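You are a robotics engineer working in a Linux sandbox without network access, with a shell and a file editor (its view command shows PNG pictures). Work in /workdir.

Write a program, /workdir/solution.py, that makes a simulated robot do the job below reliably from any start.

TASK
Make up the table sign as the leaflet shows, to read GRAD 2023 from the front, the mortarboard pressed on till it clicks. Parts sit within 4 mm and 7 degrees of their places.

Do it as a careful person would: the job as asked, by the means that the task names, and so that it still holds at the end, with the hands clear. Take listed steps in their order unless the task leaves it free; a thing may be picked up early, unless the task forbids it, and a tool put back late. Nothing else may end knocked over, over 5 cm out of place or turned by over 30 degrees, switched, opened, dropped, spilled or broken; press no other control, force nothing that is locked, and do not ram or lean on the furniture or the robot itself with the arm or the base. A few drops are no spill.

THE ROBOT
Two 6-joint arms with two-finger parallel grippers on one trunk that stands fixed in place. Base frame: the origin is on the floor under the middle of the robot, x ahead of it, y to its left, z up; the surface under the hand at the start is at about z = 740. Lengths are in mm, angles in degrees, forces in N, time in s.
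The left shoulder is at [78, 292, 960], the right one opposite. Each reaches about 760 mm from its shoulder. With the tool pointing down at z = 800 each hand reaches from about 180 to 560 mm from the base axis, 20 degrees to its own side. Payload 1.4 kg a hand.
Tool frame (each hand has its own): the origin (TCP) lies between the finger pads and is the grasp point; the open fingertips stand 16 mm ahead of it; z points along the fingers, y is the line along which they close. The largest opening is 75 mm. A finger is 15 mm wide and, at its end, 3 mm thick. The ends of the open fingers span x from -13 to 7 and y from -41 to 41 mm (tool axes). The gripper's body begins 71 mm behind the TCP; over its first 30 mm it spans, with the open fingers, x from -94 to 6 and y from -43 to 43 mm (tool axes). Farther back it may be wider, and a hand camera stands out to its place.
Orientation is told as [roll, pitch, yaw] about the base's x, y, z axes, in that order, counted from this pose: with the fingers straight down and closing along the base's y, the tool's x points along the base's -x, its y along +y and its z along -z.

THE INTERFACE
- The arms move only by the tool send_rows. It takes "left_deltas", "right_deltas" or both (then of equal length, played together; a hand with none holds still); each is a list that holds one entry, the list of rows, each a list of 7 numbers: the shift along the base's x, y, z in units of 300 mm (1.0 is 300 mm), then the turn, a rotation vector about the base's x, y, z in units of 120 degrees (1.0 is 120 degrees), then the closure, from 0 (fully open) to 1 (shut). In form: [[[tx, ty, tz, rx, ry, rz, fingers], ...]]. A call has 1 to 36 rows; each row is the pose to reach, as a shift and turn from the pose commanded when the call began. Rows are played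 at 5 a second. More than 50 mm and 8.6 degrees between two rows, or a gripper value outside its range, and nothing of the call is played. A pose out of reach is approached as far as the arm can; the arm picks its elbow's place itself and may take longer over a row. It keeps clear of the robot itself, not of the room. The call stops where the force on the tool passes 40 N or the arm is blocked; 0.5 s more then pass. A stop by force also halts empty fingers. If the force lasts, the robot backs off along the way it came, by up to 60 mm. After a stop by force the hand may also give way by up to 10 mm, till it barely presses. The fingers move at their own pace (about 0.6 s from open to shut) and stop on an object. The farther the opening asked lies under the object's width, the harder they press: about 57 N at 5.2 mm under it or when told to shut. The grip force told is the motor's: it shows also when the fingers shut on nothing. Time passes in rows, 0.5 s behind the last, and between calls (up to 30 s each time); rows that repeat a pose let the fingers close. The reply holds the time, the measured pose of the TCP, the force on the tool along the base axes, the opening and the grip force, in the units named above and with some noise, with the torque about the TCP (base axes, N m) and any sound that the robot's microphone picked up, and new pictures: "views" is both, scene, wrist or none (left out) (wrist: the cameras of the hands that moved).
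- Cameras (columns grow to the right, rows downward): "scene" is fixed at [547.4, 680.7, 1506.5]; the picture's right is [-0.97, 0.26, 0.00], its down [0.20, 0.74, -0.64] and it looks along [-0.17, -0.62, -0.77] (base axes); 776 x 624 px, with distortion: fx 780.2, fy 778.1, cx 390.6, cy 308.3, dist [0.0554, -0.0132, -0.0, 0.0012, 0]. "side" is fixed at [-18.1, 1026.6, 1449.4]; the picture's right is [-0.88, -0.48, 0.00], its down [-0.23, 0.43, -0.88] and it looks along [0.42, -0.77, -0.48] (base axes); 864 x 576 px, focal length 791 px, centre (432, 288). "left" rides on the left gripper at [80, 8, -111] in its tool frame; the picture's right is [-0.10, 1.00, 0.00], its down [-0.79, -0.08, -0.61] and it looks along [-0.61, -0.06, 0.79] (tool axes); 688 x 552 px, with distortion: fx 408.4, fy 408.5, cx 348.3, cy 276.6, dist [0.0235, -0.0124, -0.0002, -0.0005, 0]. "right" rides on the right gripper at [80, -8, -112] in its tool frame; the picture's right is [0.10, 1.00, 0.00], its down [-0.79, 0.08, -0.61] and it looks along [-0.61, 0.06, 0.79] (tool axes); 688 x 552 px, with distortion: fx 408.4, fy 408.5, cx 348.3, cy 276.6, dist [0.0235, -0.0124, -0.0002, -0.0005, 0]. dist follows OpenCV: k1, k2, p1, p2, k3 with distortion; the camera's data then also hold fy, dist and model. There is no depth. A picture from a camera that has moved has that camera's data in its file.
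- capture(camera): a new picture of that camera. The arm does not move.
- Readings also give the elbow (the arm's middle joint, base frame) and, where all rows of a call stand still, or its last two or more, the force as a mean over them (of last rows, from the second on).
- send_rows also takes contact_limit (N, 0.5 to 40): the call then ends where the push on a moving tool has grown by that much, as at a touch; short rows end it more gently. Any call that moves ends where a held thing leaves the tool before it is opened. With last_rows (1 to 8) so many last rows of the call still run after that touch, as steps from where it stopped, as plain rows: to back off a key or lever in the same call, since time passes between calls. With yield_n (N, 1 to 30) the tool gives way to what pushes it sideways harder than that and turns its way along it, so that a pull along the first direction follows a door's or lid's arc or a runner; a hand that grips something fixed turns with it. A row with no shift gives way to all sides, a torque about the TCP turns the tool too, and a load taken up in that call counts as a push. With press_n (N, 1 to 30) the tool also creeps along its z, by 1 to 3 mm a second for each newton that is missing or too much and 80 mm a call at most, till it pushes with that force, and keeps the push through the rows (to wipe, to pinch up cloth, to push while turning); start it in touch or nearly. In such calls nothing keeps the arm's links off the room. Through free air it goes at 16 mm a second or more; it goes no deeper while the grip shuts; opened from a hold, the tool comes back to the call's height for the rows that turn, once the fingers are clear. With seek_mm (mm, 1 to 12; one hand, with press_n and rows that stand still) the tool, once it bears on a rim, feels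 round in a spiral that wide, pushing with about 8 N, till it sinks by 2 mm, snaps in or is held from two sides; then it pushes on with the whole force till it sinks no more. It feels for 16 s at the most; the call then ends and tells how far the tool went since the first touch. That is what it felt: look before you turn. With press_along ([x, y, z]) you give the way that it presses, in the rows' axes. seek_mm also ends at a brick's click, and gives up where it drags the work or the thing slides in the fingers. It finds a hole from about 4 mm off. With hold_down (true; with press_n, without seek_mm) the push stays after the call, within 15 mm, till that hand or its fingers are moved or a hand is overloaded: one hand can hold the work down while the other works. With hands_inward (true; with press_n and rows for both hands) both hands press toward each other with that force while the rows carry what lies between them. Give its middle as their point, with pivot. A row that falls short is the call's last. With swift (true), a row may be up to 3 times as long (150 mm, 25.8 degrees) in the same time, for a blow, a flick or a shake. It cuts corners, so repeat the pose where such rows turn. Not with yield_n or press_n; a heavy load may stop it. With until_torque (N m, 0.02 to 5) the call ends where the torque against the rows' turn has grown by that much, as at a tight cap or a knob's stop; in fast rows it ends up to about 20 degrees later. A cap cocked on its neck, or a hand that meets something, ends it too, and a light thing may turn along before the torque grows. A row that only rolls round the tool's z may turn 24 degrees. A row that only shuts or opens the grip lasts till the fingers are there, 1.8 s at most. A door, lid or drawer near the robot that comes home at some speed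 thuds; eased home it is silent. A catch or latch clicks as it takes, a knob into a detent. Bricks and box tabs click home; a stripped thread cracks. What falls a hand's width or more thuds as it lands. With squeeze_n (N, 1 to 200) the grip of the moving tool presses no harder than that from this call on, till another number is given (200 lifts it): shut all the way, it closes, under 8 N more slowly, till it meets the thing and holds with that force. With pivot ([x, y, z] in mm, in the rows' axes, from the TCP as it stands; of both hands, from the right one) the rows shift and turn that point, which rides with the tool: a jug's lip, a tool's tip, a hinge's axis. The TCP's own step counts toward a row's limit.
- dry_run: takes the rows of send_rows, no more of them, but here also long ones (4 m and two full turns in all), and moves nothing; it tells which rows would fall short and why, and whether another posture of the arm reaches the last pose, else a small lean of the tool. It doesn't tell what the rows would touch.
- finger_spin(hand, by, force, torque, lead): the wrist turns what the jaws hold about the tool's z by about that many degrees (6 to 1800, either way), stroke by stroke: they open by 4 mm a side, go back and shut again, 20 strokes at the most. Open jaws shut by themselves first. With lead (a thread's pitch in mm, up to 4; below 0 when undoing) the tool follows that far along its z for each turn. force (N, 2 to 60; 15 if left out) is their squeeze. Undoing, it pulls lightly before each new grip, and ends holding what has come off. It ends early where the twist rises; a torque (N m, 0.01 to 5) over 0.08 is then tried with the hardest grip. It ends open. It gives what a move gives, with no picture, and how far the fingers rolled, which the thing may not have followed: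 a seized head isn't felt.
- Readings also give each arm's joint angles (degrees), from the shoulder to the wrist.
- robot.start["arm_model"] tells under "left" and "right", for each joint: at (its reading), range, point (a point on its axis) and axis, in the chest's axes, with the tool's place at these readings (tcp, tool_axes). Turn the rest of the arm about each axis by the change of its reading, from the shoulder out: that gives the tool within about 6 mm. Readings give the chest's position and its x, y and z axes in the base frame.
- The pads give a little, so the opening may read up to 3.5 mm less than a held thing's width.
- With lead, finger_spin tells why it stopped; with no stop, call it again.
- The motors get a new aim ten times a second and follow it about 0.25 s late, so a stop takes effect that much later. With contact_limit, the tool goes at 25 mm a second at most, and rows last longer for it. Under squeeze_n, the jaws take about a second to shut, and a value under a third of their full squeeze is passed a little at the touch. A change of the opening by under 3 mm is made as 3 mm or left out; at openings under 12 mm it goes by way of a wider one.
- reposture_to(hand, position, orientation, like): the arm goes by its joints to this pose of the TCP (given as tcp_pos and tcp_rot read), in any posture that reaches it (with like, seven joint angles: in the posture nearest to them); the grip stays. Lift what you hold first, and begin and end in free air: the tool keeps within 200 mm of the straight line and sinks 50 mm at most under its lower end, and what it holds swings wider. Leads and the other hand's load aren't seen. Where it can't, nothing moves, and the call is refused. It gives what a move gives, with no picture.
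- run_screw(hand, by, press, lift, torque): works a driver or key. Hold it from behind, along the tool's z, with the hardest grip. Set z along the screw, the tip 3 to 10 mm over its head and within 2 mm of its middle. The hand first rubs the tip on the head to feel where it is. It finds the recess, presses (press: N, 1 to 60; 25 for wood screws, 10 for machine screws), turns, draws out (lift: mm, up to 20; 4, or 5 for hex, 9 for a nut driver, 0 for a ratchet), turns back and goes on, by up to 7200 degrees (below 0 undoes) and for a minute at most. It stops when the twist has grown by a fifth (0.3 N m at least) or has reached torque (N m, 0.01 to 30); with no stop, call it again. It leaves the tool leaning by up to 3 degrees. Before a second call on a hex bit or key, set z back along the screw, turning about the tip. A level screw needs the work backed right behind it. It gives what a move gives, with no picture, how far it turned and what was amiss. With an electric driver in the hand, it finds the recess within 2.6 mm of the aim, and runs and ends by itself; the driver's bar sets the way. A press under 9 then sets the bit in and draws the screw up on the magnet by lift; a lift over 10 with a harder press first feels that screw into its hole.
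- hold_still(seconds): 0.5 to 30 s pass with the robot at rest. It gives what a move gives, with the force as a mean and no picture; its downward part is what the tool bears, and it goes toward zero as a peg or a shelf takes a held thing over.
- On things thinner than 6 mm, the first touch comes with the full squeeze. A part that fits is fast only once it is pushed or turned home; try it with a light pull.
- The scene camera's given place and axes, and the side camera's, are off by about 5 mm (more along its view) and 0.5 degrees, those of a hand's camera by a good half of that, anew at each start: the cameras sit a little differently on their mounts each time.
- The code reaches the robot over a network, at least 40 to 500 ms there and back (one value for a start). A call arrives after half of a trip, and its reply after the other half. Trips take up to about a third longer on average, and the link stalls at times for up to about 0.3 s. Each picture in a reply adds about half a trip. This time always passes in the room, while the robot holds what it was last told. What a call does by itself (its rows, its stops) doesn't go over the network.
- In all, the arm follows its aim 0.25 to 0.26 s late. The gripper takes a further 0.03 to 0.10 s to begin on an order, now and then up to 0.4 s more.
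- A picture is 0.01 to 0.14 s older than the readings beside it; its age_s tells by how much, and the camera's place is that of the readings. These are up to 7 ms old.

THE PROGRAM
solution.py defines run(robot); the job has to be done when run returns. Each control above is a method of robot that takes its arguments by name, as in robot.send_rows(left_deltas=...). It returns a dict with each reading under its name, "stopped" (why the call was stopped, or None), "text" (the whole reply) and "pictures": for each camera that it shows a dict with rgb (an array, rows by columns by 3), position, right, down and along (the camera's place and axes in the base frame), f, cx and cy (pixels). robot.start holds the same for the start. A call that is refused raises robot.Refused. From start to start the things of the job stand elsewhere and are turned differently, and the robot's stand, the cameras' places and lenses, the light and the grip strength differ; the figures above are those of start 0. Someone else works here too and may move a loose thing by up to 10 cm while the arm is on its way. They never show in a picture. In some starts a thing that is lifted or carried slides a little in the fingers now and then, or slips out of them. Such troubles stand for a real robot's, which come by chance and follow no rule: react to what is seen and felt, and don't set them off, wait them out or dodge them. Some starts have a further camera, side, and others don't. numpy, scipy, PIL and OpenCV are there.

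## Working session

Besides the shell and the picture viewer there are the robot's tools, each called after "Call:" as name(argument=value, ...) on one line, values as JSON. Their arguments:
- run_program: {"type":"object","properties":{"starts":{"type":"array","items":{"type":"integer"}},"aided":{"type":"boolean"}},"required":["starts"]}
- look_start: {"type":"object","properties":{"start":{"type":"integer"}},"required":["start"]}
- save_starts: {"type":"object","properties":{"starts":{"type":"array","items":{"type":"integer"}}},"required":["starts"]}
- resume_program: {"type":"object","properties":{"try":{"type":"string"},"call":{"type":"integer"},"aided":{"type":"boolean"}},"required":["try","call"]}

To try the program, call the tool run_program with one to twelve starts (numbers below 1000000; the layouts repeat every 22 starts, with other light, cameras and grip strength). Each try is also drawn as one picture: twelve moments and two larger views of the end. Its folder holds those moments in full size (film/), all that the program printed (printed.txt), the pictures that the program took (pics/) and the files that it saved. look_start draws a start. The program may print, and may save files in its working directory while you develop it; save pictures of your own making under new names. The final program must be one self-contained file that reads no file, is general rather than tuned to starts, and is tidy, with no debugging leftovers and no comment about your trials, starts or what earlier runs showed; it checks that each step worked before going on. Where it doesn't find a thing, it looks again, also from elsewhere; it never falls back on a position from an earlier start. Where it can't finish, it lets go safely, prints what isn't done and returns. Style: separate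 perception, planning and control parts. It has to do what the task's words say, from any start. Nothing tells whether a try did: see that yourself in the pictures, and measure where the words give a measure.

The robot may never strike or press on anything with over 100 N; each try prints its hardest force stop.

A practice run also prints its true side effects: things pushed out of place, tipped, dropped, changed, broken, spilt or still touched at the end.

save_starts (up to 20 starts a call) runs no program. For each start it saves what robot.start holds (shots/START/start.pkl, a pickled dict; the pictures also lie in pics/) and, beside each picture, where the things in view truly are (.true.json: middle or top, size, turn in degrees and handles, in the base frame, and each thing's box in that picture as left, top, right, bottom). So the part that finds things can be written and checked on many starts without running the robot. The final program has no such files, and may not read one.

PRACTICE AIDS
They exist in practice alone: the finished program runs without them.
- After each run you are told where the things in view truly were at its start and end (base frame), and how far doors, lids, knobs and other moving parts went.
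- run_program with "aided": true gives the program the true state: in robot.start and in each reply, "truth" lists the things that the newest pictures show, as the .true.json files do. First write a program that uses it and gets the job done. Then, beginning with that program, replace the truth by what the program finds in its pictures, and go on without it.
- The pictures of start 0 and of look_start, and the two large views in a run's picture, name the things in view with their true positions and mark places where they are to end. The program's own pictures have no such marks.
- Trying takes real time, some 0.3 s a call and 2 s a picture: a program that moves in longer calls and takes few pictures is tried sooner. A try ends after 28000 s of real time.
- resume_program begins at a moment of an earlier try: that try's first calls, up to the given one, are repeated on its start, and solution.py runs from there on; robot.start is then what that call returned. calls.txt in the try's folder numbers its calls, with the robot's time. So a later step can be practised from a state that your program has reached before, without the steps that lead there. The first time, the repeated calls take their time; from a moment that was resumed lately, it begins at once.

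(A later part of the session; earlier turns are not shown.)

```bash
cd /workdir && cat src/g_plans.py
```

```text
# ======================================================================================
# Planning: the moves of the job
# ======================================================================================

HOVER = 55.0
LEAST_ROOM = 4.0
LEAST_GAP = 1.5
STAND_OFF = 50.0
DROP = 2.0

Reach = collections.namedtuple("Reach", "merit hand grasp")
Handover = collections.namedtuple("Handover", "merit q grasp")
Place = collections.namedtuple("Place", "merit pose tool leads_on")
Pull = collections.namedtuple("Pull", "merit reach way")
Slide = collections.namedtuple("Slide", "merit reach goal in_the_way")


def best_first(options):
    return sorted(options, key=lambda option: -option.merit)


def nominal_room(hand, tools):
    return joint_room(joint_angles(hand, tools))


def reach_merits(room, cost):
    return np.where(room > LEAST_ROOM, np.minimum(room, 20) - cost, -np.inf)


def sign_at(T, steps):
    """The bodies of the plinth at a pose, with the parts of so many steps in their seats."""
    return [(shape_of("plinth"), T)] + [(shape_of(kind), T @ seat) for kind, seat in SEATS[:steps]]


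def sweep(start, goal):
    """The poses through which a thing passes as it slides to a goal."""
    distance, angle = apart(goal, start)
    shares = np.linspace(0, 1, int(max(distance / 20, angle / 6)) + 2)
    return np.array([between(start, goal, share) for share in shares])


def grasp_gaps(bodies, T, grasps):
    """The clearance of each grasp on a thing at T, as the hand comes down on it."""
    gaps = np.zeros(len(grasps))
    for opening in {grasp.opening for grasp in grasps}:
        which = [i for i, grasp in enumerate(grasps) if grasp.opening == opening]
        tools = np.array([shift(z=z) @ T @ grasps[i].local for i in which for z in (0, 18, 45)])
        gaps[which] = gripper_gaps(bodies, tools, opening).reshape(-1, 3).min(1)
    return gaps


@functools.lru_cache(None)
def free_seating_grasps(step):
    """The seating grasps for a step that keep clear of the sign as it stands by then."""
    kind, seat = SEATS[step]
    grasps = seating_grasps(kind)
    gaps = grasp_gaps(sign_at(np.eye(4), step), seat, grasps)
    return [grasp for grasp, gap in zip(grasps, gaps) if gap > 3]


@functools.lru_cache(None)
def meeting_poses(hand):
    """Easy poses of a tool in the room between the arms, with their joint readings."""
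    random = np.random.default_rng(1)
    tools = np.tile(np.eye(4), (80000, 1, 1))
    tools[:, :3, :3] = Rotation.from_quat(random.standard_normal((len(tools), 4))).as_matrix()
    tools[:, :3, 3] = random.uniform((260, -300, 820), (580, 300, 980), (len(tools), 3))
    qs = joint_angles(hand, tools)
    easy = (joint_room(qs) > 12) & (tools[:, 2, 2] < 0.1)
    return tools[easy], qs[easy]


class Planner:
    """Chooses grasps, handovers, places and viewpoints for the world as it is believed to be."""

    def __init__(self, world):
        self.world, self.arms, self.random = world, world.arms, np.random.default_rng(2)
        # How much chance is mixed into the merits, so that what keeps failing is tried another way.
        self.unrest = 0.0

    def load(self, hand):
        part = self.world.held(hand)
        return part and Load(part.shape, part.local)

    def space(self, hand, opening):
        """The room that a hand has now, the other arm included."""
        bodies = (self.world.bodies([self.world.held(hand)])
                  + swollen(self.arms[other(hand)].bodies(), ARM_BERTH))
        return Space(self.arms[hand], bodies, opening, self.load(hand))

    def route(self, hand, q, opening):
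        if not joint_room(q) > 0:
            return None
        return self.space(hand, opening).route(q, self.random)

    def room_below(self, hand):
        """How far a hand can go straight down with what it holds."""
        arm, drops = self.arms[hand], np.arange(0, 400, 2.0)
        qs = arm.angles(np.array([shift(z=-drop) @ arm.pose for drop in drops]))
        free = joint_room(qs) > 0
        free[free] = self.space(hand, arm.opening).gaps(qs[free]) > DROP
        return drops[max(free.argmin() - 1, 0)]

    # ----- Grasps

    def reaches(self, shape, T, grasps, bodies, hands=HANDS, leeway=0.0):
        """The ways, best first, in which a hand can come down on a thing at T among some bodies."""
        tools = T @ np.array([grasp.local for grasp in grasps])
        found = []
        for hand in hands:
            arm = self.arms[hand]
            low, high = (arm.angles(shift(z=z) @ tools) for z in (0, HOVER))
            room = np.minimum(joint_room(low), joint_room(high)) + leeway
            easy = room > LEAST_ROOM
            if easy.any():
                gaps = np.minimum(*(link_gaps(bodies, arm.frames(q[easy])) for q in (low, high)))
                room[easy] = np.minimum(room[easy], LEAST_ROOM + gaps + leeway)
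            found += [Reach(merit, hand, grasp) for grasp, merit
                      in zip(grasps, reach_merits(room, [grasp.cost for grasp in grasps]))
                      if merit > -np.inf]
        gaps = grasp_gaps([(shape, T)] + FIXTURES, T, [reach.grasp for reach in found])
        found = [reach for reach, gap in zip(found, gaps) if gap > LEAST_GAP]
        gaps = grasp_gaps(bodies, T, [reach.grasp for reach in found])
        return best_first(reach._replace(merit=self.random.normal(reach.merit + min(gap, 10), self.unrest))
                          for reach, gap in zip(found, gaps) if gap > LEAST_GAP)

    def picks(self, part):
        return self.reaches(part.shape, part.pose, picking_grasps(part.kind),
                            self.world.bodies([part]))

    def still_free(self, thing, planned, reach):
        """Whether a reach that was planned for a thing at one pose does for it as it lies now."""
        return (thing.known and is_near(thing.pose, planned, 25, 15)
                and bool(self.reaches(thing.shape, thing.pose, [reach.grasp],
                                      self.world.bodies([thing]), [reach.hand], leeway=2.5)))

    def can_seat(self, step, hand, grasp):
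        """Whether a hand can set the part that it holds in its seat without a new grasp."""
        closing = X if KINDS[step] == "cap" else Y
        return (abs(grasp.local[:3, 1] @ closing) > 0.9
                and bool(self.seatings(step, self.world.plinth.pose, [grasp], [hand])))

    def seatings(self, step, plinth, grasps=None, hands=HANDS):
        """The ways to set the part of a step in its seat, with the plinth at a pose."""
        kind, seat = SEATS[step]
        bodies = sign_at(plinth, step) + self.world.bodies(self.world.things)
        return self.reaches(shape_of(kind), plinth @ seat, grasps or free_seating_grasps(step),
                            bodies, hands)

    @staticmethod
    def deliveries(kind, picks, seatings):
        """The picks, best first, that lead to a seating at once or by way of the other hand."""
        found = []
        for pick in picks:
            direct = [seating.merit + 10 for seating in seatings
                      if seating.hand == pick.hand and seating.grasp is pick.grasp]
            far_from_top = (pick.grasp.local[2, 2] > 0.3 if kind == "cap" else
                            apply(pick.grasp.local, 9 * Z)[2] < 2 * FOOT)
            passed = [seating.merit for seating in seatings
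                      if seating.hand != pick.hand and far_from_top]
            if direct + passed:
                found.append(pick._replace(merit=pick.merit + max(direct + passed)))
        return best_first(found)

    def delivery(self, part, step):
        """The best pick from which a part gets to its seat, or None."""
        seatings = self.seatings(step, self.world.plinth.pose)
        found = []
        for pick in self.deliveries(part.kind, self.picks(part), seatings)[:16]:
            if any(s.hand == pick.hand and s.grasp is pick.grasp for s in seatings):
                return pick
            handover = self.handover(part, pick.hand, pick.grasp, seatings)
            if handover is not None:
                found.append(pick._replace(merit=pick.merit + handover.merit))
            if len(found) == 5:
                break
        return max(found, key=lambda pick: pick.merit, default=None)

    # ----- Passing a part from hand to hand

    def handover(self, part, giver, held, seatings):
        """The best way for the other hand to take a part over with a seating grasp, or None."""
        taker = other(giver)
        bodies = self.world.bodies([part])
        tools, qs = meeting_poses(giver)
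        poses = tools @ inverse(held.local)
        middles = apply(poses, part.shape.centre[None])
        below = middles * (1, 1, 0) + (TABLE_Z + 20) * Z
        large = self.world.bodies(self.world.parts) + FIXTURES[1:]
        safety = 0.2 * gaps_to(large, below, 40.0) - 0.04 * (middles[:, 0, 2] - TABLE_Z)
        found = []
        for seating in [seating for seating in seatings if seating.hand == taker][:5]:
            grasp = seating.grasp
            way_in = np.array([grasp.local @ shift(z=-back) for back in (0, 15, 30, STAND_OFF)])
            if gripper_gaps([(gripper_shape(held.opening), held.local)], way_in,
                            grasp.opening).min() < 8:
                continue
            taking = joint_angles(taker, poses @ grasp.local)
            room = np.minimum(joint_room(qs), joint_room(taking))
            travel = abs(qs - PARKED).sum(1) + abs(np.nan_to_num(taking) - PARKED).sum(1)
            merits = self.random.normal(np.minimum(room, 25) + safety - 0.01 * travel + seating.merit,
                                        self.unrest)
            order = np.argsort(-np.where(room > 10, merits, -np.inf))[:min(60, np.sum(room > 10))]
            for chunk in np.array_split(order, 4) if len(order) >= 4 else ():
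                i = next((i for i in chunk[self._can_meet(
                    giver, tools[chunk], held, poses[chunk] @ grasp.local, grasp, bodies)]), None)
                if i is not None:
                    found.append(Handover(merits[i], self.arms[giver].angles(tools[i]), grasp))
                    break
        return max(found, key=lambda handover: handover.merit, default=None)

    def _can_meet(self, giver, giving, held, taking, grasp, bodies):
        """Which pairs of tool poses leave both hands room to come and go."""
        free = np.ones(len(giving), bool)
        for hand, tools, opening in ((giver, giving, held.opening),
                                     (other(giver), taking, grasp.opening)):
            parked = swollen(self.arms[other(hand)].bodies(PARKED), ARM_BERTH + 10)
            space = Space(self.arms[hand], bodies + parked, opening)
            for back in (0, STAND_OFF):
                qs = self.arms[hand].angles(tools @ shift(z=-back))
                free &= joint_room(qs) > 6
                if free.any():
                    free[free] = space.gaps(qs[free]) > 25
        return free

    # ----- Setting a part down in a better place

    def resting_place(self, part, step, hand, grasp, slide=None):
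        """The best place to lay a part that is held with this grasp, or None.

        If it can't be laid flat, it is set down at a tilt and left to settle.
        """
        for tilt in (0, 20, -20, 40, -40, 60, -60):
            as_if = grasp._replace(local=grasp.local @ shift(z=9) @ rot_y(tilt) @ shift(z=-9))
            place = self._flat_place(part, step, hand, as_if, slide)
            if place is not None:
                lowest = apply(place.tool @ inverse(grasp.local), part.shape.hull)[:, 2].min()
                return place._replace(merit=place.merit - abs(tilt),
                                      tool=shift(z=max(TABLE_Z - lowest, 0) + DROP) @ place.tool)
        return None

    def _flat_place(self, part, step, hand, grasp, slide):
        plinth = self.world.plinth.pose
        way = sweep(plinth, slide.goal) if slide else [plinth]
        loose = self.world.bodies([part, self.world.plinth])
        taken = loose + [(self.world.plinth.shape, T) for T in way] + FIXTURES[1:]
        spots = lattice((250, -450, 0), (610, 450, 0), 30)
        free = gaps_to(taken, spots[:, None] + (TABLE_Z + 8) * Z, part.shape.radius)
        spots, free = spots[free > 12], free[free > 12]
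        turns = np.array([part.shape.resting(rot_z(angle) @ rest) for rest in part.shape.rests
                          if (rest @ grasp.local)[2, 2] < -0.5 for angle in range(0, 360, 20)])
        if not len(turns):
            return None
        poses = np.tile(turns, (len(spots), 1, 1))
        poses[:, :3, 3] += np.repeat(spots, len(turns), axis=0)
        room = np.minimum(*(nominal_room(hand, shift(z=z) @ poses @ grasp.local) for z in (0, HOVER)))
        merits = (reach_merits(room - 4, 0) + 0.2 * np.repeat(np.minimum(free, 40), len(turns))
                  - 0.01 * np.linalg.norm(poses[:, :3, 3] - part.pose[:3, 3], axis=1)
                  - 0.5 * apply(poses, part.shape.centre[None])[:, 0, 2] + 0.5 * TABLE_Z)
        poses, merits = poses[merits > -np.inf], merits[merits > -np.inf]
        if not len(poses):
            return None

        seatings = self.seatings(step, way[-1])
        grasps = [g for g in picking_grasps(part.kind) if (turns @ g.local)[:, 2, 2].min() < -0.6]
        onward = self.deliveries(part.kind, [Reach(-g.cost, h, g) for g in grasps for h in HANDS],
                                 seatings)
        stopover = -100 - 0.1 * np.linalg.norm(poses[:, :2, 3] - (350, 0), axis=1)
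        merits = merits + np.max([stopover] + [pick.merit + reach_merits(
            nominal_room(pick.hand, poses @ pick.grasp.local) - 4, 0) for pick in onward[:40]], 0)
        order = np.argsort(-merits)
        fallback = None
        for i in np.r_[order[:10], order[10:600:10]]:
            if self.reaches(part.shape, shift(z=DROP) @ poses[i], [grasp], self.world.bodies([part]),
                            [hand]):
                picks = self.reaches(part.shape, poses[i], grasps, loose + sign_at(way[-1], step))
                place = Place(merits[i], poses[i], poses[i] @ grasp.local,
                              bool(self.deliveries(part.kind, picks, seatings)))
                if place.leads_on:
                    return place
                fallback = fallback or place
        return fallback

    def relocation(self, part, step, slide=None):
        """The best pick for laying a part in a better place, or None."""
        picks = self.picks(part)
        found = []
        for pick in picks[:3] + picks[3::max(len(picks) // 12, 1)]:
            place = self.resting_place(part, step, pick.hand, pick.grasp, slide)
            if place is not None:
                found.append(pick._replace(merit=pick.merit + place.merit + 100 * place.leads_on))
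            if sum(pick.merit > 100 for pick in found) == 3:
                break
        return max(found, key=lambda pick: pick.merit, default=None)

    def pull(self, part):
        """The best way to draw a part that no hand can take into the open, or None."""
        bodies = self.world.bodies([part])
        found = []
        for reach in self.reaches(part.shape, part.pose, touches(part.shape, part.pose), bodies)[:5]:
            arm = self.arms[reach.hand]
            for length, angle in itertools.product((40, 70, 100), range(0, 360, 20)):
                way = apply(rot_z(angle), length * X)
                poses = sweep(part.pose, shift(*way) @ part.pose)
                gaps = gaps_to(bodies + FIXTURES[1:], apply(poses, part.shape.hull))
                qs = arm.angles(poses @ reach.grasp.local)
                if (gaps.min() > min(gaps[0] - 1, 10) and joint_room(qs).min() > LEAST_ROOM
                        and Space(arm, bodies, 0).gaps(qs).min() > 0):
                    far = np.linalg.norm(poses[-1, :2, 3] - (400, 220 * side_of(reach.hand)))
                    found.append(Pull(reach.merit + 0.5 * min(gaps[-1], 40) - 0.15 * far, reach, way))
        return max(found, key=lambda pull: pull.merit, default=None)

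    # ----- Sliding the plinth to where the hands reach all its seats

    @staticmethod
    def seat_merits(poses, step):
        """How well each hand reaches a step's seat, for a stack of poses of the plinth."""
        merits = {hand: np.full(len(poses), -np.inf) for hand in HANDS}
        for grasp in free_seating_grasps(step):
            tools = poses @ SEATS[step][1] @ grasp.local
            cramped = tools[:, 0, 3] < 340
            cramped[cramped] = gripper_gaps(FIXTURES[1:], tools[cramped], grasp.opening) < 12
            for hand in HANDS:
                room = np.minimum(*(nominal_room(hand, shift(z=z) @ tools) for z in (0, HOVER)))
                merits[hand] = np.maximum(merits[hand], reach_merits(room - 3 - 90 * cramped,
                                                                     2 * grasp.cost))
        return merits

    def seats_in_reach(self, steps, plinth, spare=0.0):
        return all(max(self.seat_merits(plinth[None], step).values()) > spare
                   and self.seatings(step, plinth) for step in steps)

    def slide(self, parts):
        """The best move of the plinth, given the parts that are left by step, or None."""
        plinth, leaflet = self.world.plinth, self.world.bodies(self.world.things)
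        now = plinth.pose
        places = lattice((330, -100, -60), (470, 100, 60), 20)
        goals = rot_z(places[:, 2] + heading(now[:, 0]))
        goals[:, :3, 3] = np.c_[places[:, :2], np.full(len(places), now[2, 3])]
        merits = -0.02 * np.linalg.norm(goals[:, :3, 3] - now[:3, 3], axis=1) - 0.06 * abs(places[:, 2])
        merits -= 100 * (gaps_to(FIXTURES[1:] + leaflet, apply(goals, plinth.shape.hull)) < 30)
        picks = {step: self.reaches(part.shape, part.pose, picking_grasps(part.kind), leaflet)
                 for step, part in parts.items() if part.known}
        for step in parts:
            by_hand = self.seat_merits(goals, step)
            either = np.maximum(*by_hand.values())
            takers = {other(pick.hand) for pick in picks.get(step, ()) if pick.merit > 15}
            merits = merits + 0.4 * np.max([either - 12] + [by_hand[hand] for hand in takers], 0)

        reaches = self.reaches(plinth.shape, now, sliding_grasps(), self.world.bodies([plinth]))
        holds = np.array([reach.merit + reach_merits(nominal_room(
            reach.hand, goals @ reach.grasp.local) - 4, 0) for reach in reaches]).reshape(-1, len(goals))
        merits += 0.3 * (holds.max(0, initial=-np.inf) - 45)
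        bother = {step: 4 if self.picks(parts[step]) else 40 for step in picks}
        best = Slide(-np.inf, None, None, None)
        for i in np.argsort(-merits)[:min(np.sum(merits > -50), 150)]:
            way, reach = sweep(now, goals[i]), reaches[holds[:, i].argmax()]
            if merits[i] > best.merit and self._can_slide(reach, way):
                in_the_way = [step for step in picks
                              if self._in_the_way(parts[step], step, picks[step], way)]
                merit = merits[i] - sum(bother[step] for step in in_the_way)
                if merit > best.merit and self.seats_in_reach(parts, goals[i], 3):
                    best = Slide(merit, reach, goals[i], in_the_way)
        return best if best.reach else None

    def _can_slide(self, reach, way):
        plinth, arm = self.world.plinth, self.arms[reach.hand]
        fixed = self.world.bodies(self.world.things)
        gaps = gaps_to(fixed + FIXTURES[1:], apply(way, plinth.shape.hull))
        qs = arm.angles(way @ reach.grasp.local)
        return (gaps.min() > min(gaps[0] - 1, 25) and joint_room(qs).min() > LEAST_ROOM
                and Space(arm, fixed, reach.grasp.opening).gaps(qs).min() > 25)

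    def _in_the_way(self, part, step, picks, way):
        """Whether the plinth would run into a part, or the sign would hem it in."""
        gaps = gaps_to([(self.world.plinth.shape, np.eye(4))],
                       apply(inverse(way) @ part.pose, part.shape.hull))
        grasps = [pick.grasp for pick in picks[:12]]
        return (gaps.min() < min(gaps[0] - 1, 20)
                or not np.any(grasp_gaps(sign_at(way[-1], step), part.pose, grasps) > 8))

    # ----- Viewpoints

    def viewpoints(self, hand, target, distance, facing=None, watched=None):
        """Joint readings, best first, from which a hand's camera sees a point well.

        With facing, the point lies on a flat thing with that normal, to be seen from either side.
        """
        arm, count = self.arms[hand], 6000
        mount = self.world.cameras[hand].local
        yaw, pitch, roll = self.random.uniform((-150, -30, -50), (150, 65, 50), (count, 3)).T
        tools = rot_z(yaw) @ rot_y(-pitch) @ rot_x(roll) @ DOWN
        spots = self.random.uniform((-0.3, -0.4, 1), (0.3, -0.18, 1), (count, 3))
        depths = self.random.uniform(0.9, 1.9, count)
        spots = apply(mount, spots * distance * depths[:, None])
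        tools[:, :3, 3] = target - (tools[:, :3, :3] @ spots[..., None])[..., 0]
        eyes = apply(tools, mount[None, :3, 3])[:, 0]
        sights = unit(eyes - target)
        qs = joint_angles(hand, tools)
        merits = (reach_merits(joint_room(qs) - 4, 12 * depths)
                  - 0.02 * abs(np.nan_to_num(qs) - arm.q).sum(1))
        if facing is None:
            merits += 20 * np.minimum(sights[:, 2], 0.85)
        else:
            merits += 50 * np.minimum(abs(sights @ facing), 0.7) - 20 * abs(sights[:, 2] - 0.5)
        merits[tools[:, 2, 3] < TABLE_Z + 80] = -np.inf
        order = np.argsort(-merits)[:np.sum(merits > -np.inf)]
        screens = self.world.bodies([watched]) + self.arms[other(hand)].bodies()
        lines = target + np.linspace(0.15, 0.9, 16)[:, None] * (eyes[order] - target)[:, None]
        order = order[gaps_to(screens, lines) > 10]
        space = self.space(hand, FULL_OPENING)
        for first in range(0, len(order), 50):
            qs = arm.angles(tools[order[first:first + 50]])
            qs = qs[joint_room(qs) > LEAST_ROOM]
            yield from qs[space.gaps(qs) > 32] if len(qs) else ()
```

```bash
cd /workdir && cat src/i_job.py; cat dev/hooks.py
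```

```text
# ======================================================================================
# The job
# ======================================================================================

MOST_SETBACKS = 14
SURVEY_SPOTS = ((520, 0), (500, 280), (330, 0), (650, 120), (330, 300), (640, 400))
# Where, beside its seat, a part is tried in turn till it goes in.
PROBES = ((0, 0), (0, 0), (0, 1.3), (0, -1.3), (1.5, 0), (-1.5, 0))
PRESS_FORCES = (10, 15, 20, 25, 30, 35)


class Job:
    def __init__(self, robot):
        self.start = robot.start
        self.world = World(robot.start)
        self.planner = Planner(self.world)
        self.rig = Rig(robot, self.world, self.planner)
        self.plinth, self.arms = self.world.plinth, self.world.arms
        self.grasp = None
        self.setbacks = 0
        self.finished = False

    def run(self):
        pictures = [self.world.develop(name, self.start["pictures"][name]) for name in CAMERAS]
        self.world.find_leaflet(pictures)
        for picture in pictures:
            self.attempt(self.world.observe, picture)
        for hand in HANDS:
            self.attempt(self.seek_leaflet, hand, pictures)
        fewest, troubles = len(SEATS), 0
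        while not self.finished and self.setbacks < MOST_SETBACKS:
            troubles += not self.attempt(self.advance)
            self.setbacks += 1
            if len(self.steps_left()) < fewest:
                fewest, troubles, self.setbacks = len(self.steps_left()), 0, 0
            self.planner.unrest = np.clip(2.0 * (troubles - 1), 0, 8)
        if self.finished:
            print("The sign is made up.")
        else:
            self.give_up()

    @staticmethod
    def attempt(action, *arguments):
        """Tells whether an action went through; whatever goes wrong, the job goes on from there."""
        try:
            action(*arguments)
        except Exception as trouble:
            print(f"{type(trouble).__name__}: {trouble}")
            return False
        return True

    def give_up(self):
        for hand in HANDS:
            part = self.world.held(hand)
            if part is not None and not self.attempt(self.lay_down, part, KINDS.index(part.kind)):
                self.attempt(self.let_go, part)
            self.attempt(self.rig.park, hand)
        print("Not in place:", ", ".join(KINDS[step] for step in self.steps_left()) or "unchecked")

    def steps_left(self):
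        return [step for step, kind in enumerate(KINDS)
                if self.world.occupant(step) is None or (kind == "cap" and not self.rig.clicked)]

    def parts_left(self):
        """The parts that aren't seated yet, by step. Of two alike, each goes to the far seat."""
        steps = self.steps_left()
        seated = [self.world.occupant(step) for step in range(len(SEATS)) if step not in steps]
        loose = [part for part in self.world.parts if part not in seated]
        loose.sort(key=lambda part: -part.middle[1] if part.known else 0)
        parts = {}
        for step in sorted(steps, key=lambda step: (self.plinth.pose @ SEATS[step][1])[1, 3]):
            parts[step] = next(part for part in loose
                               if part.kind == KINDS[step] and part not in parts.values())
        return dict(sorted(parts.items()))

    def advance(self):
        """Does the next thing that is needed."""
        held = self.world.held("left") or self.world.held("right")
        if held is None or not self.plinth.known:
            self.survey()
        parts = self.parts_left()
        if held is not None:
            steps = [step for step in parts if KINDS[step] == held.kind]
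            if steps[0] == min(parts) and self.setbacks % 4 != 3:
                self.deliver(held, steps[0])
            else:
                self.lay_down(held, steps[0])
        elif not parts:
            self.finished = True
        elif not self.planner.seats_in_reach(parts, self.plinth.pose):
            self.move_plinth(parts)
        else:
            self.fetch(parts[min(parts)], min(parts))

    def fetch(self, part, step):
        if not part.known:
            raise Trouble(f"can't find the {part.kind}")
        pick = self.planner.delivery(part, step)
        if pick is None:
            self.relocate(part, step)
        else:
            self.pick(part, pick)
            self.deliver(part, step)

    # ----- Looking

    def seek_leaflet(self, hand, pictures):
        """Adds a look at the back of the table to the pictures, if they don't show the leaflet."""
        if not self.world.leaflet.known and self.watch(hand, (700, 0, TABLE_Z + 110), 400, X):
            pictures.append(self.rig.picture(hand))
            self.world.find_leaflet(pictures)
            self.rig.park(hand)

    def survey(self):
        """Looks over the table from the parked hands, and from elsewhere for what is missing."""
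        for hand in HANDS:
            self.rig.park(hand)
        self.rig.look(CAMERAS)
        for (x, y), hand in itertools.product(SURVEY_SPOTS, HANDS):
            if all(thing.known for thing in self.world.things):
                return
            if not self.world.held(hand) and self.watch(hand, (x, y * side_of(hand), TABLE_Z), 330):
                self.rig.look([hand, "scene"])
                self.rig.park(hand)
        if not self.plinth.known:
            raise Trouble("can't find the plinth")

    def watch(self, hand, target, distance, facing=None, thing=None):
        """Brings a free hand's camera to bear on a point; gives the cameras that do."""
        viewpoints = self.planner.viewpoints(hand, np.array(target), distance, facing, thing)
        for q in itertools.islice(viewpoints, 3):
            if self.planner.route(hand, q, FULL_OPENING) is not None:
                self.rig.travel(hand, q, FULL_OPENING)
                return [hand]
        return []

    def watch_face(self, hand, part):
        return self.watch(hand, part.middle, 190, part.pose[:3, 1], part)

    def check(self, cameras, *things):
        """Looks at things that have to be in view for the work to go on."""
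        seen = self.rig.look(cameras, things)
        for thing in things:
            if thing not in seen or not thing.known:
                raise Trouble(f"the {thing.kind} isn't where it should be")
            self.check_hold(thing)

    def check_hold(self, thing):
        if isinstance(thing.parent, Arm) and not is_near(inverse(thing.local), self.grasp.local, 7, 8):
            raise Trouble(f"the {thing.kind} has slid in the fingers")

    # ----- Taking hold and letting go

    def come_down(self, thing, reach):
        """Brings a hand down on a thing, looking on the way."""
        rig, hand, grasp = self.rig, reach.hand, reach.grasp
        planned = thing.pose
        rig.travel(hand, self.arms[hand].angles(shift(z=HOVER) @ planned @ grasp.local),
                   grasp.opening)
        rig.look(["scene"])
        picture = rig.picture(hand)
        score = self.world.observe(picture, [thing]).get(thing, 0)
        if thing.known and score < SURE_FIT and thing.parent is None and thing is not self.plinth:
            score = self.world.confirm(picture, thing)
        if not score:
            self.world.lose(thing)
        if not self.planner.still_free(thing, planned, reach):
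            raise Trouble(f"the {thing.kind} isn't where it was")
        rig.glide(hand, shift(z=20) @ thing.pose @ grasp.local)
        if thing not in rig.look([hand], [thing]) or not self.planner.still_free(thing, planned, reach):
            self.lift(hand)
            raise Trouble(f"the {thing.kind} isn't where it was")
        rig.settle(hand, shift(z=20) @ thing.pose @ grasp.local, 2.5)
        rig.settle(hand, thing.pose @ grasp.local, 1.5)

    def close_on(self, thing, reach):
        self.come_down(thing, reach)
        self.grasp = reach.grasp
        if not self.rig.grip(reach.hand, reach.grasp.width):
            self.release(reach.hand)
            raise Trouble(f"the {reach.hand} hand missed the {thing.kind}")

    def lift(self, hand):
        self.rig.glide(hand, shift(z=HOVER) @ self.arms[hand].pose)

    def release(self, hand):
        self.rig.set_opening(hand, self.grasp.opening)
        self.lift(hand)

    def pick(self, part, reach):
        self.close_on(part, reach)
        self.world.attach(part, reach.hand, reach.grasp.local)
        self.lift(reach.hand)
        self.rig.look([reach.hand], [part])

    def held_grasp(self, part):
        return self.grasp._replace(local=inverse(part.local))

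    def lay_down(self, part, step, slide=None):
        rig, hand = self.rig, part.parent.hand
        rig.park(other(hand))
        place = self.planner.resting_place(part, step, hand, self.held_grasp(part), slide)
        if place is None:
            raise Trouble(f"found no place for the {part.kind}")
        rig.travel(hand, self.arms[hand].angles(shift(z=HOVER) @ place.tool))
        rig.settle(hand, place.tool, 2.0)
        self.world.put(part, None, place.pose, (4, 4, 0.15, 0.1, 0.1, 4))
        self.release(hand)
        if part not in rig.look([hand], [part]):
            self.world.lose(part)

    def let_go(self, part):
        """Lowers a part straight down till it is just over what lies below, and opens the hand."""
        hand = part.parent.hand
        drop = self.planner.room_below(hand)
        self.rig.glide(hand, shift(z=-drop) @ self.arms[hand].pose)
        self.world.lose(part)
        self.release(hand)

    # ----- Making room

    def move_plinth(self, parts):
        slide = self.planner.slide(parts)
        if slide is None:
            raise Trouble("found no way to bring the plinth within reach")
        for step in slide.in_the_way:
            self.relocate(parts[step], step, slide)
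        for hand in HANDS:
            self.rig.park(hand)
        rig, plinth, hand = self.rig, self.plinth, slide.reach.hand
        self.close_on(plinth, slide.reach)
        hold = inverse(plinth.pose) @ self.arms[hand].pose
        rig.drag(hand, slide.goal @ hold)
        self.world.put(plinth, None, laid_flat(plinth.shape, self.arms[hand].pose @ inverse(hold)),
                       (6, 6, 0.15, 0.1, 0.1, 4))
        rig.glide(hand, plinth.pose @ hold)
        self.release(hand)
        rig.look([hand], [plinth])

    def relocate(self, part, step, slide=None):
        for hand in HANDS:
            self.rig.park(hand)
        if not part.known:
            raise Trouble(f"can't find the {part.kind}")
        pick = self.planner.relocation(part, step, slide)
        if pick is None:
            self.pull(part)
            raise Trouble(f"the {part.kind} had to be drawn into the open")
        self.pick(part, pick)
        self.lay_down(part, step, slide)

    def pull(self, part):
        pull = self.planner.pull(part)
        if pull is None:
            raise Trouble(f"found no way to move the {part.kind}")
        self.come_down(part, pull.reach)
        self.world.lose(part)
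        part.handled = True
        self.rig.stroke(pull.reach.hand, pull.way)
        self.lift(pull.reach.hand)
        self.rig.set_opening(pull.reach.hand, FULL_OPENING)
        self.rig.look([pull.reach.hand])

    # ----- From the hand to the seat

    def deliver(self, part, step):
        hand = part.parent.hand
        grasp = self.grasp = self.held_grasp(part)
        if not self.planner.can_seat(step, hand, grasp):
            handover = self.planner.handover(part, hand, grasp,
                                             self.planner.seatings(step, self.plinth.pose))
            if handover is None:
                return self.lay_down(part, step)
            self.hand_over(part, handover)
        self.seat(part, step)

    def hand_over(self, part, handover):
        rig, giver = self.rig, part.parent.hand
        taker, grasp = other(giver), handover.grasp
        rig.park(taker)
        rig.travel(giver, handover.q)
        rig.look([giver], [part])
        self.check_hold(part)
        self.stand_off(taker, part, grasp)
        if part in rig.look([taker], [part]):
            rig.look([giver], [part])
            self.check_hold(part)
        else:
            self.check(self.watch_face(taker, part) + [giver], part)
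            self.stand_off(taker, part, grasp)
        rig.settle(taker, part.pose @ grasp.local @ shift(z=-28), 2.5)
        rig.look([taker], [part])
        self.check_hold(part)
        rig.settle(taker, part.pose @ grasp.local, 1.5)
        if not rig.grip(taker, grasp.width):
            self.draw_back(taker, grasp.opening)
            raise Trouble(f"the {taker} hand missed the {part.kind}")
        self.world.attach(part, taker, grasp.local)
        opening, self.grasp = self.grasp.opening, grasp
        self.draw_back(giver, opening)
        rig.look([giver, taker], [part])

    def stand_off(self, hand, part, grasp):
        q = self.arms[hand].angles(part.pose @ grasp.local @ shift(z=-STAND_OFF))
        self.rig.travel(hand, q, grasp.opening)

    def draw_back(self, hand, opening):
        self.rig.set_opening(hand, opening)
        self.rig.glide(hand, self.arms[hand].pose @ shift(z=-STAND_OFF))

    def over_seat(self, part, step, *offset):
        """The pose of the tool that holds a part so far from its seat."""
        return self.plinth.pose @ shift(*offset) @ SEATS[step][1] @ inverse(part.local)

    def height_over_seat(self, part, step):
        return (inverse(self.plinth.pose @ SEATS[step][1]) @ part.pose)[2, 3]

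    def seat(self, part, step):
        """Sets a part in its seat, while the other hand's camera watches."""
        rig, hand, plinth = self.rig, part.parent.hand, self.plinth
        rig.park(other(hand))
        rig.travel(hand, self.arms[hand].angles(self.over_seat(part, step, 0, 0, HOVER - 10)))
        rig.look([hand], [plinth, part])
        if not plinth.known:
            raise Trouble("the plinth isn't where it was")
        cameras = (self.watch_face(other(hand), part) or ["scene"]) + [hand]
        if not any(self.insert(part, step, probe, cameras) for probe in PROBES):
            self.lift(hand)
            raise Trouble(f"the {part.kind} didn't go into its seat")
        if part.kind == "cap":
            rig.clicked = False
            rig.glide(hand, self.over_seat(part, step, 0, 0, 0), GENTLE)
            rig.press(hand, part.local[:3, 3], PRESS_FORCES)
        else:
            rig.glide(hand, self.over_seat(part, step, 0, 0, -1), GENTLE)
        self.world.put(part, plinth, SEATS[step][1], IN_SEAT)
        self.release(hand)
        if part not in rig.look(cameras, [plinth, part]):
            self.inspect(part)

    def inspect(self, part):
        """Looks at a seated part from elsewhere, and gives it up for lost if it isn't seen."""
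        for hand in HANDS:
            self.rig.park(other(hand))
            if not part.known or part in self.rig.look(self.watch_face(hand, part), [self.plinth, part]):
                return
        self.world.lose(part)

    def insert(self, part, step, probe, cameras):
        """Lowers a part a little way into its seat, and tells whether it went in."""
        rig, hand, foot = self.rig, part.parent.hand, part.local[:3, 3]
        mouth = PIN_TOP - POST_TOP if part.kind == "cap" else FOOT
        self.check(cameras, self.plinth, part)
        if not is_near(self.over_seat(part, step, 0, 0, mouth), self.arms[hand].pose, 60, 25):
            raise Trouble("the plinth isn't where it was")
        rig.settle(hand, self.over_seat(part, step, 0, 0, mouth + 6), 2.0, foot, slack=1.5)
        rig.look([hand], [self.plinth, part])
        if not self.plinth.known:
            raise Trouble("the plinth isn't where it was")
        rig.settle(hand, self.over_seat(part, step, *probe, mouth + 3.5), 0.9, foot, slack=3)
        rig.glide(hand, self.over_seat(part, step, *probe, mouth - 9), GENTLE)
        if self.height_over_seat(part, step) > mouth - 5:
            rig.wiggle(hand, foot)
        if self.height_over_seat(part, step) < mouth - 5:
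            return True
        rig.glide(hand, self.over_seat(part, step, 0, 0, mouth + 8))
        return False


def run(robot):
    Job(robot).run()


# ---- DEV HOOKS
import time as _time, pickle as _pickle, traceback as _tb
np.set_printoptions(precision=1,suppress=True,linewidth=250)
_KIND={'sign plinth':'plinth','mortarboard':'cap','g-shaped letter':'G','r-shaped letter':'R','a-shaped letter':'A','d-shaped letter':'D','two-shaped numeral':'2','zero-shaped numeral':'0','three-shaped numeral':'3'}
_S={'n':0,'pic':0,'clock':0,'moves':[],'calls':0}
_log=open('log.txt','w')
def _p(*a): print(f"[{_S['calls']} {_S['clock']:.0f}]",*a,file=_log,flush=True)
def _draw(world,pic,scale=1.25,gamma=0.7):
    im=(255*(pic.rgb[...,::-1]/255.)**gamma).astype(np.uint8)
    im=cv2.resize(im,None,fx=scale,fy=scale,interpolation=cv2.INTER_CUBIC)
    back=inverse(world.cameras[pic.camera].pose)
    for t in world.things:
        if not t.known: continue
        T=back@t.pose;o=visible_outline(pic,t.shape,T,world._screens(pic,[t]))
        if len(o.points)==0: continue
        px,n,_=project_outline(pic,o,T);off,w=nearest_edges(pic,px,n,1.5)
        for p,ok in zip(px[::2],((w>0)&(abs(off)<0.8))[::2]): cv2.circle(im,tuple(np.round(((p+0.5)*scale-0.5)*16).astype(int)),10,(0,255,0) if ok else (0,0,255),-1,cv2.LINE_AA,4)
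    return im[::-1,::-1] if pic.camera in HANDS else im
def _wrap(cls,name,post=None,pre=None):
    f=getattr(cls,name)
    def g(self,*a,**k):
        c=pre(self,*a,**k) if pre else None
        r=f(self,*a,**k)
        if post: post(self,r,c,*a,**k)
        return r
    setattr(cls,name,g)
def _rel(w,t):
    if not t.known: return '?'
    if t is w.plinth or t.parent is None: return f"{t.middle}@{heading(t.pose[:,0]):.0f}"
    T=inverse(w.plinth.pose)@t.pose if w.plinth.known else t.pose
    s=min((s for k,s in SEATS if k==t.kind),key=lambda s:apart(s,T)[0]);d=difference(T,s)
    return f"seat{d}" if np.linalg.norm(d[:3])<70 else f"held{difference(t.local,_S.get('l0',t.local))}"
def _obs(w,r,c,pic,first=()):
    _S['pic']+=1
    lost=[t.kind for t in w.things if c[0][t] and not t.known];new=[t.kind for t in w.things if not c[0][t] and t.known]
    _p('   pic',_S['pic'],pic.camera,' '.join(f"{t.kind[:2]}{'*' if t in first else ''}:{s:.2f}" for t,s in r.items()),'| MISS' if any(t not in r for t in first) else '',('LOST',lost) if lost else '',('NEW',new) if new else '',' '.join(t.kind+_rel(w,t) for t in first if t is not w.plinth or len(first)==1),f"{_time.process_time()-c[1]:.1f}s")
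    if DRAW: cv2.imwrite(f"o{_S['pic']:03d}_{pic.camera}.jpg",_draw(w,pic),[1,80])
_wrap(World,'observe',_obs,lambda w,*a,**k:({t:t.known for t in w.things},_time.process_time()))
_wrap(World,'attach',lambda w,r,c,part,*a:_S.update(l0=part.local))
_wrap(World,'confirm',lambda w,r,c,pic,t:_p('   confirm',t.kind,r))
def _gl(rig,r,c,hand,T,*a,**k):
    arm=rig.arms[hand];_p('   glide',hand[0],f"{apart(c,T)[0]:.1f} err",difference(arm.pose,T),'F',arm.force,'w',arm.opening)
_wrap(Rig,'glide',_gl,lambda rig,hand,*a,**k:rig.arms[hand].pose)
_wrap(Rig,'travel',lambda rig,r,c,hand,q,*a:_p('   travel',hand[0],q.round(),'err',(rig.arms[hand].q-q).round(2).tolist(),rig.arms[hand].pose[:3,3]))
_wrap(Rig,'grip',lambda rig,r,c,hand,w:_p('   grip',hand[0],w,rig.arms[hand].opening,r,'moved',difference(rig.arms[hand].pose,c)),lambda rig,hand,w:rig.arms[hand].pose)
_wrap(Rig,'press',lambda rig,r,c,hand,*a,**k:_p('   press',hand[0],a,k,'moved',difference(rig.arms[hand].pose,c),'F',rig.arms[hand].force),lambda rig,hand,*a,**k:rig.arms[hand].pose)
_wrap(Rig,'wiggle',lambda rig,r,c,hand,*a,**k:_p('   wiggle',hand[0],'moved',difference(rig.arms[hand].pose,c),'F',rig.arms[hand].force),lambda rig,hand,*a,**k:rig.arms[hand].pose)
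def _gname(g):
    L=g.local;p=apply(L,9*Z)
    return f"{'xyz'[np.argmax(abs(L[:3,1]))]}{p.round().astype(int).tolist()}z{L[:3,2].round(2).tolist()}c{np.sign(L[2,0]):+.0f}o{g.opening:.0f}"
def _nm(x):
    if isinstance(x,Thing): return x.kind
    if isinstance(x,Reach): return f"{x.hand} {_gname(x.grasp)} m{x.merit:.0f}"
    if isinstance(x,Handover): return f"{_gname(x.grasp)} m{x.merit:.0f}"
    if isinstance(x,Pull): return f'{x.way} {_nm(x.reach)}'
    if isinstance(x,Slide): return f"goal {x.goal[:2,3]}@{heading(x.goal[:,0]):.0f} clear {x.in_the_way} {x.reach and _nm(x.reach)}"
    return str(x) if isinstance(x,(int,str)) else ''
for _n in JOBSTEPS:
    if hasattr(Job,_n): _wrap(Job,_n,None,lambda job,*a,_n=_n,**k:_p(_n.upper(),*map(_nm,a)))
_wrap(Planner,'slide',lambda pl,r,c,*a,**k:_p('SLIDE',r and _nm(r)))
_wrap(Planner,'pull',lambda pl,r,c,*a,**k:_p('PULLPLAN',r and _nm(r)))
_wrap(World,'find_leaflet',lambda w,r,c,*a:_p('leaflet',w.leaflet.known and (w.leaflet.pose[:2,3],heading(w.leaflet.pose[:,0]))))
class _Robot:
    def __init__(s,robot): s.r=robot;s.start=robot.start;s.Refused=robot.Refused
    def __getattr__(s,name):
        def f(**k):
            if _S['calls']>globals().get('CALL_CAP',1000) or _time.process_time()>globals().get('CPU_CAP',420): raise KeyboardInterrupt('dev cap')
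            r=getattr(s.r,name)(**k);_S['calls']+=1;_S['clock']=r.get('clock',_S['clock'])
            extra=[l for l in r.get('text','').split('\n') if l.split(':')[0] not in r or 'sound' in l]
            if name!='capture' and (r.get('stopped') or any(w in r['text'].lower() for w in ('sound','click','thud','short','felt','sank'))): _p('   !!',name,r.get('stopped'),[l for l in r['text'].split('\n') if not l.startswith(('left','right','chest','clock'))][:6])
            if name!='capture': _S['moves'].append((name,k,{a:b for a,b in r.items() if a not in('pictures','text')},dict(_S['job'].rig.aims) if 'job' in _S else None))
            return r
        return f
_print=print
def print(*a,**k):
    _print(*a,**k)
    if 'file' not in k: _p('PRINT',*a)
    import sys
    if sys.exc_info()[0] not in (None,Trouble): _p(_tb.format_exc())
def _begin(job):
    _S.update(job=job)
_wrap(Job,'run',None,_begin)
_run=run
def run(robot):
    t0=_time.process_time()
    try: _run(_Robot(robot))
    except BaseException: _print(_tb.format_exc()[-600:]);_p(_tb.format_exc())
    _print(f"calls {_S['calls']} pics {_S['pic']} clock {_S['clock']:.0f} cpu {_time.process_time()-t0:.0f}")
    _pickle.dump(_S['moves'],open('moves.pkl','wb'))
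def _owners(job):
    w=job.world;return list(w.arms.values())+w.things+[w.leaflet]+list(w.cameras.values())
def _snap(job,name):
    o=_owners(job);r=job.rig
    st=[{k:(o.index(v) if k=='parent' and v is not None else v) for k,v in x.__dict__.items() if k!='shape'} for x in o]
    _pickle.dump((st,job.world.filter.covariance,{k:getattr(r,k) for k in('aims','aim_is_exact','openings','widths','clicked')},job.grasp and tuple(job.grasp),list(job.world.cameras),_S['pic']),open(f"s{_S['calls']:04d}.pkl",'wb'))
for _n in ('advance','hand_over','seat','insert','pick','lay_down'): _wrap(Job,_n,None,lambda job,*a,_n=_n,**k:_snap(job,_n))
if globals().get('SNAP'):
    import base64 as _b64,zlib as _z
    _init=Job.__init__
    def _restore(job,robot):
        st,cov,rig,grasp,cams,npic=_pickle.loads(_z.decompress(_b64.b64decode(SNAP)))
        robot.start=dict(robot.start,pictures={c:robot.r.capture(camera=c)['pictures'][c] for c in cams})
        global CAMERAS;keep=CAMERAS;CAMERAS=cams
        _init(job,robot);o=_owners(job);CAMERAS=keep
        for x,d in zip(o,st): x.__dict__.update({k:(o[v] if k=='parent' and v is not None else v) for k,v in d.items()})
        job.world.filter.covariance=cov;job.rig.__dict__.update(rig);job.grasp=grasp and Grasp(*grasp);_S.update(pic=npic,calls=SNAP_CALL+len(cams),job=job)
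        job.start=dict(robot.start);job.world.find_leaflet=lambda *a:None
    Job.__init__=_restore
if globals().get('EXPERIMENT'): exec(EXPERIMENT)
```

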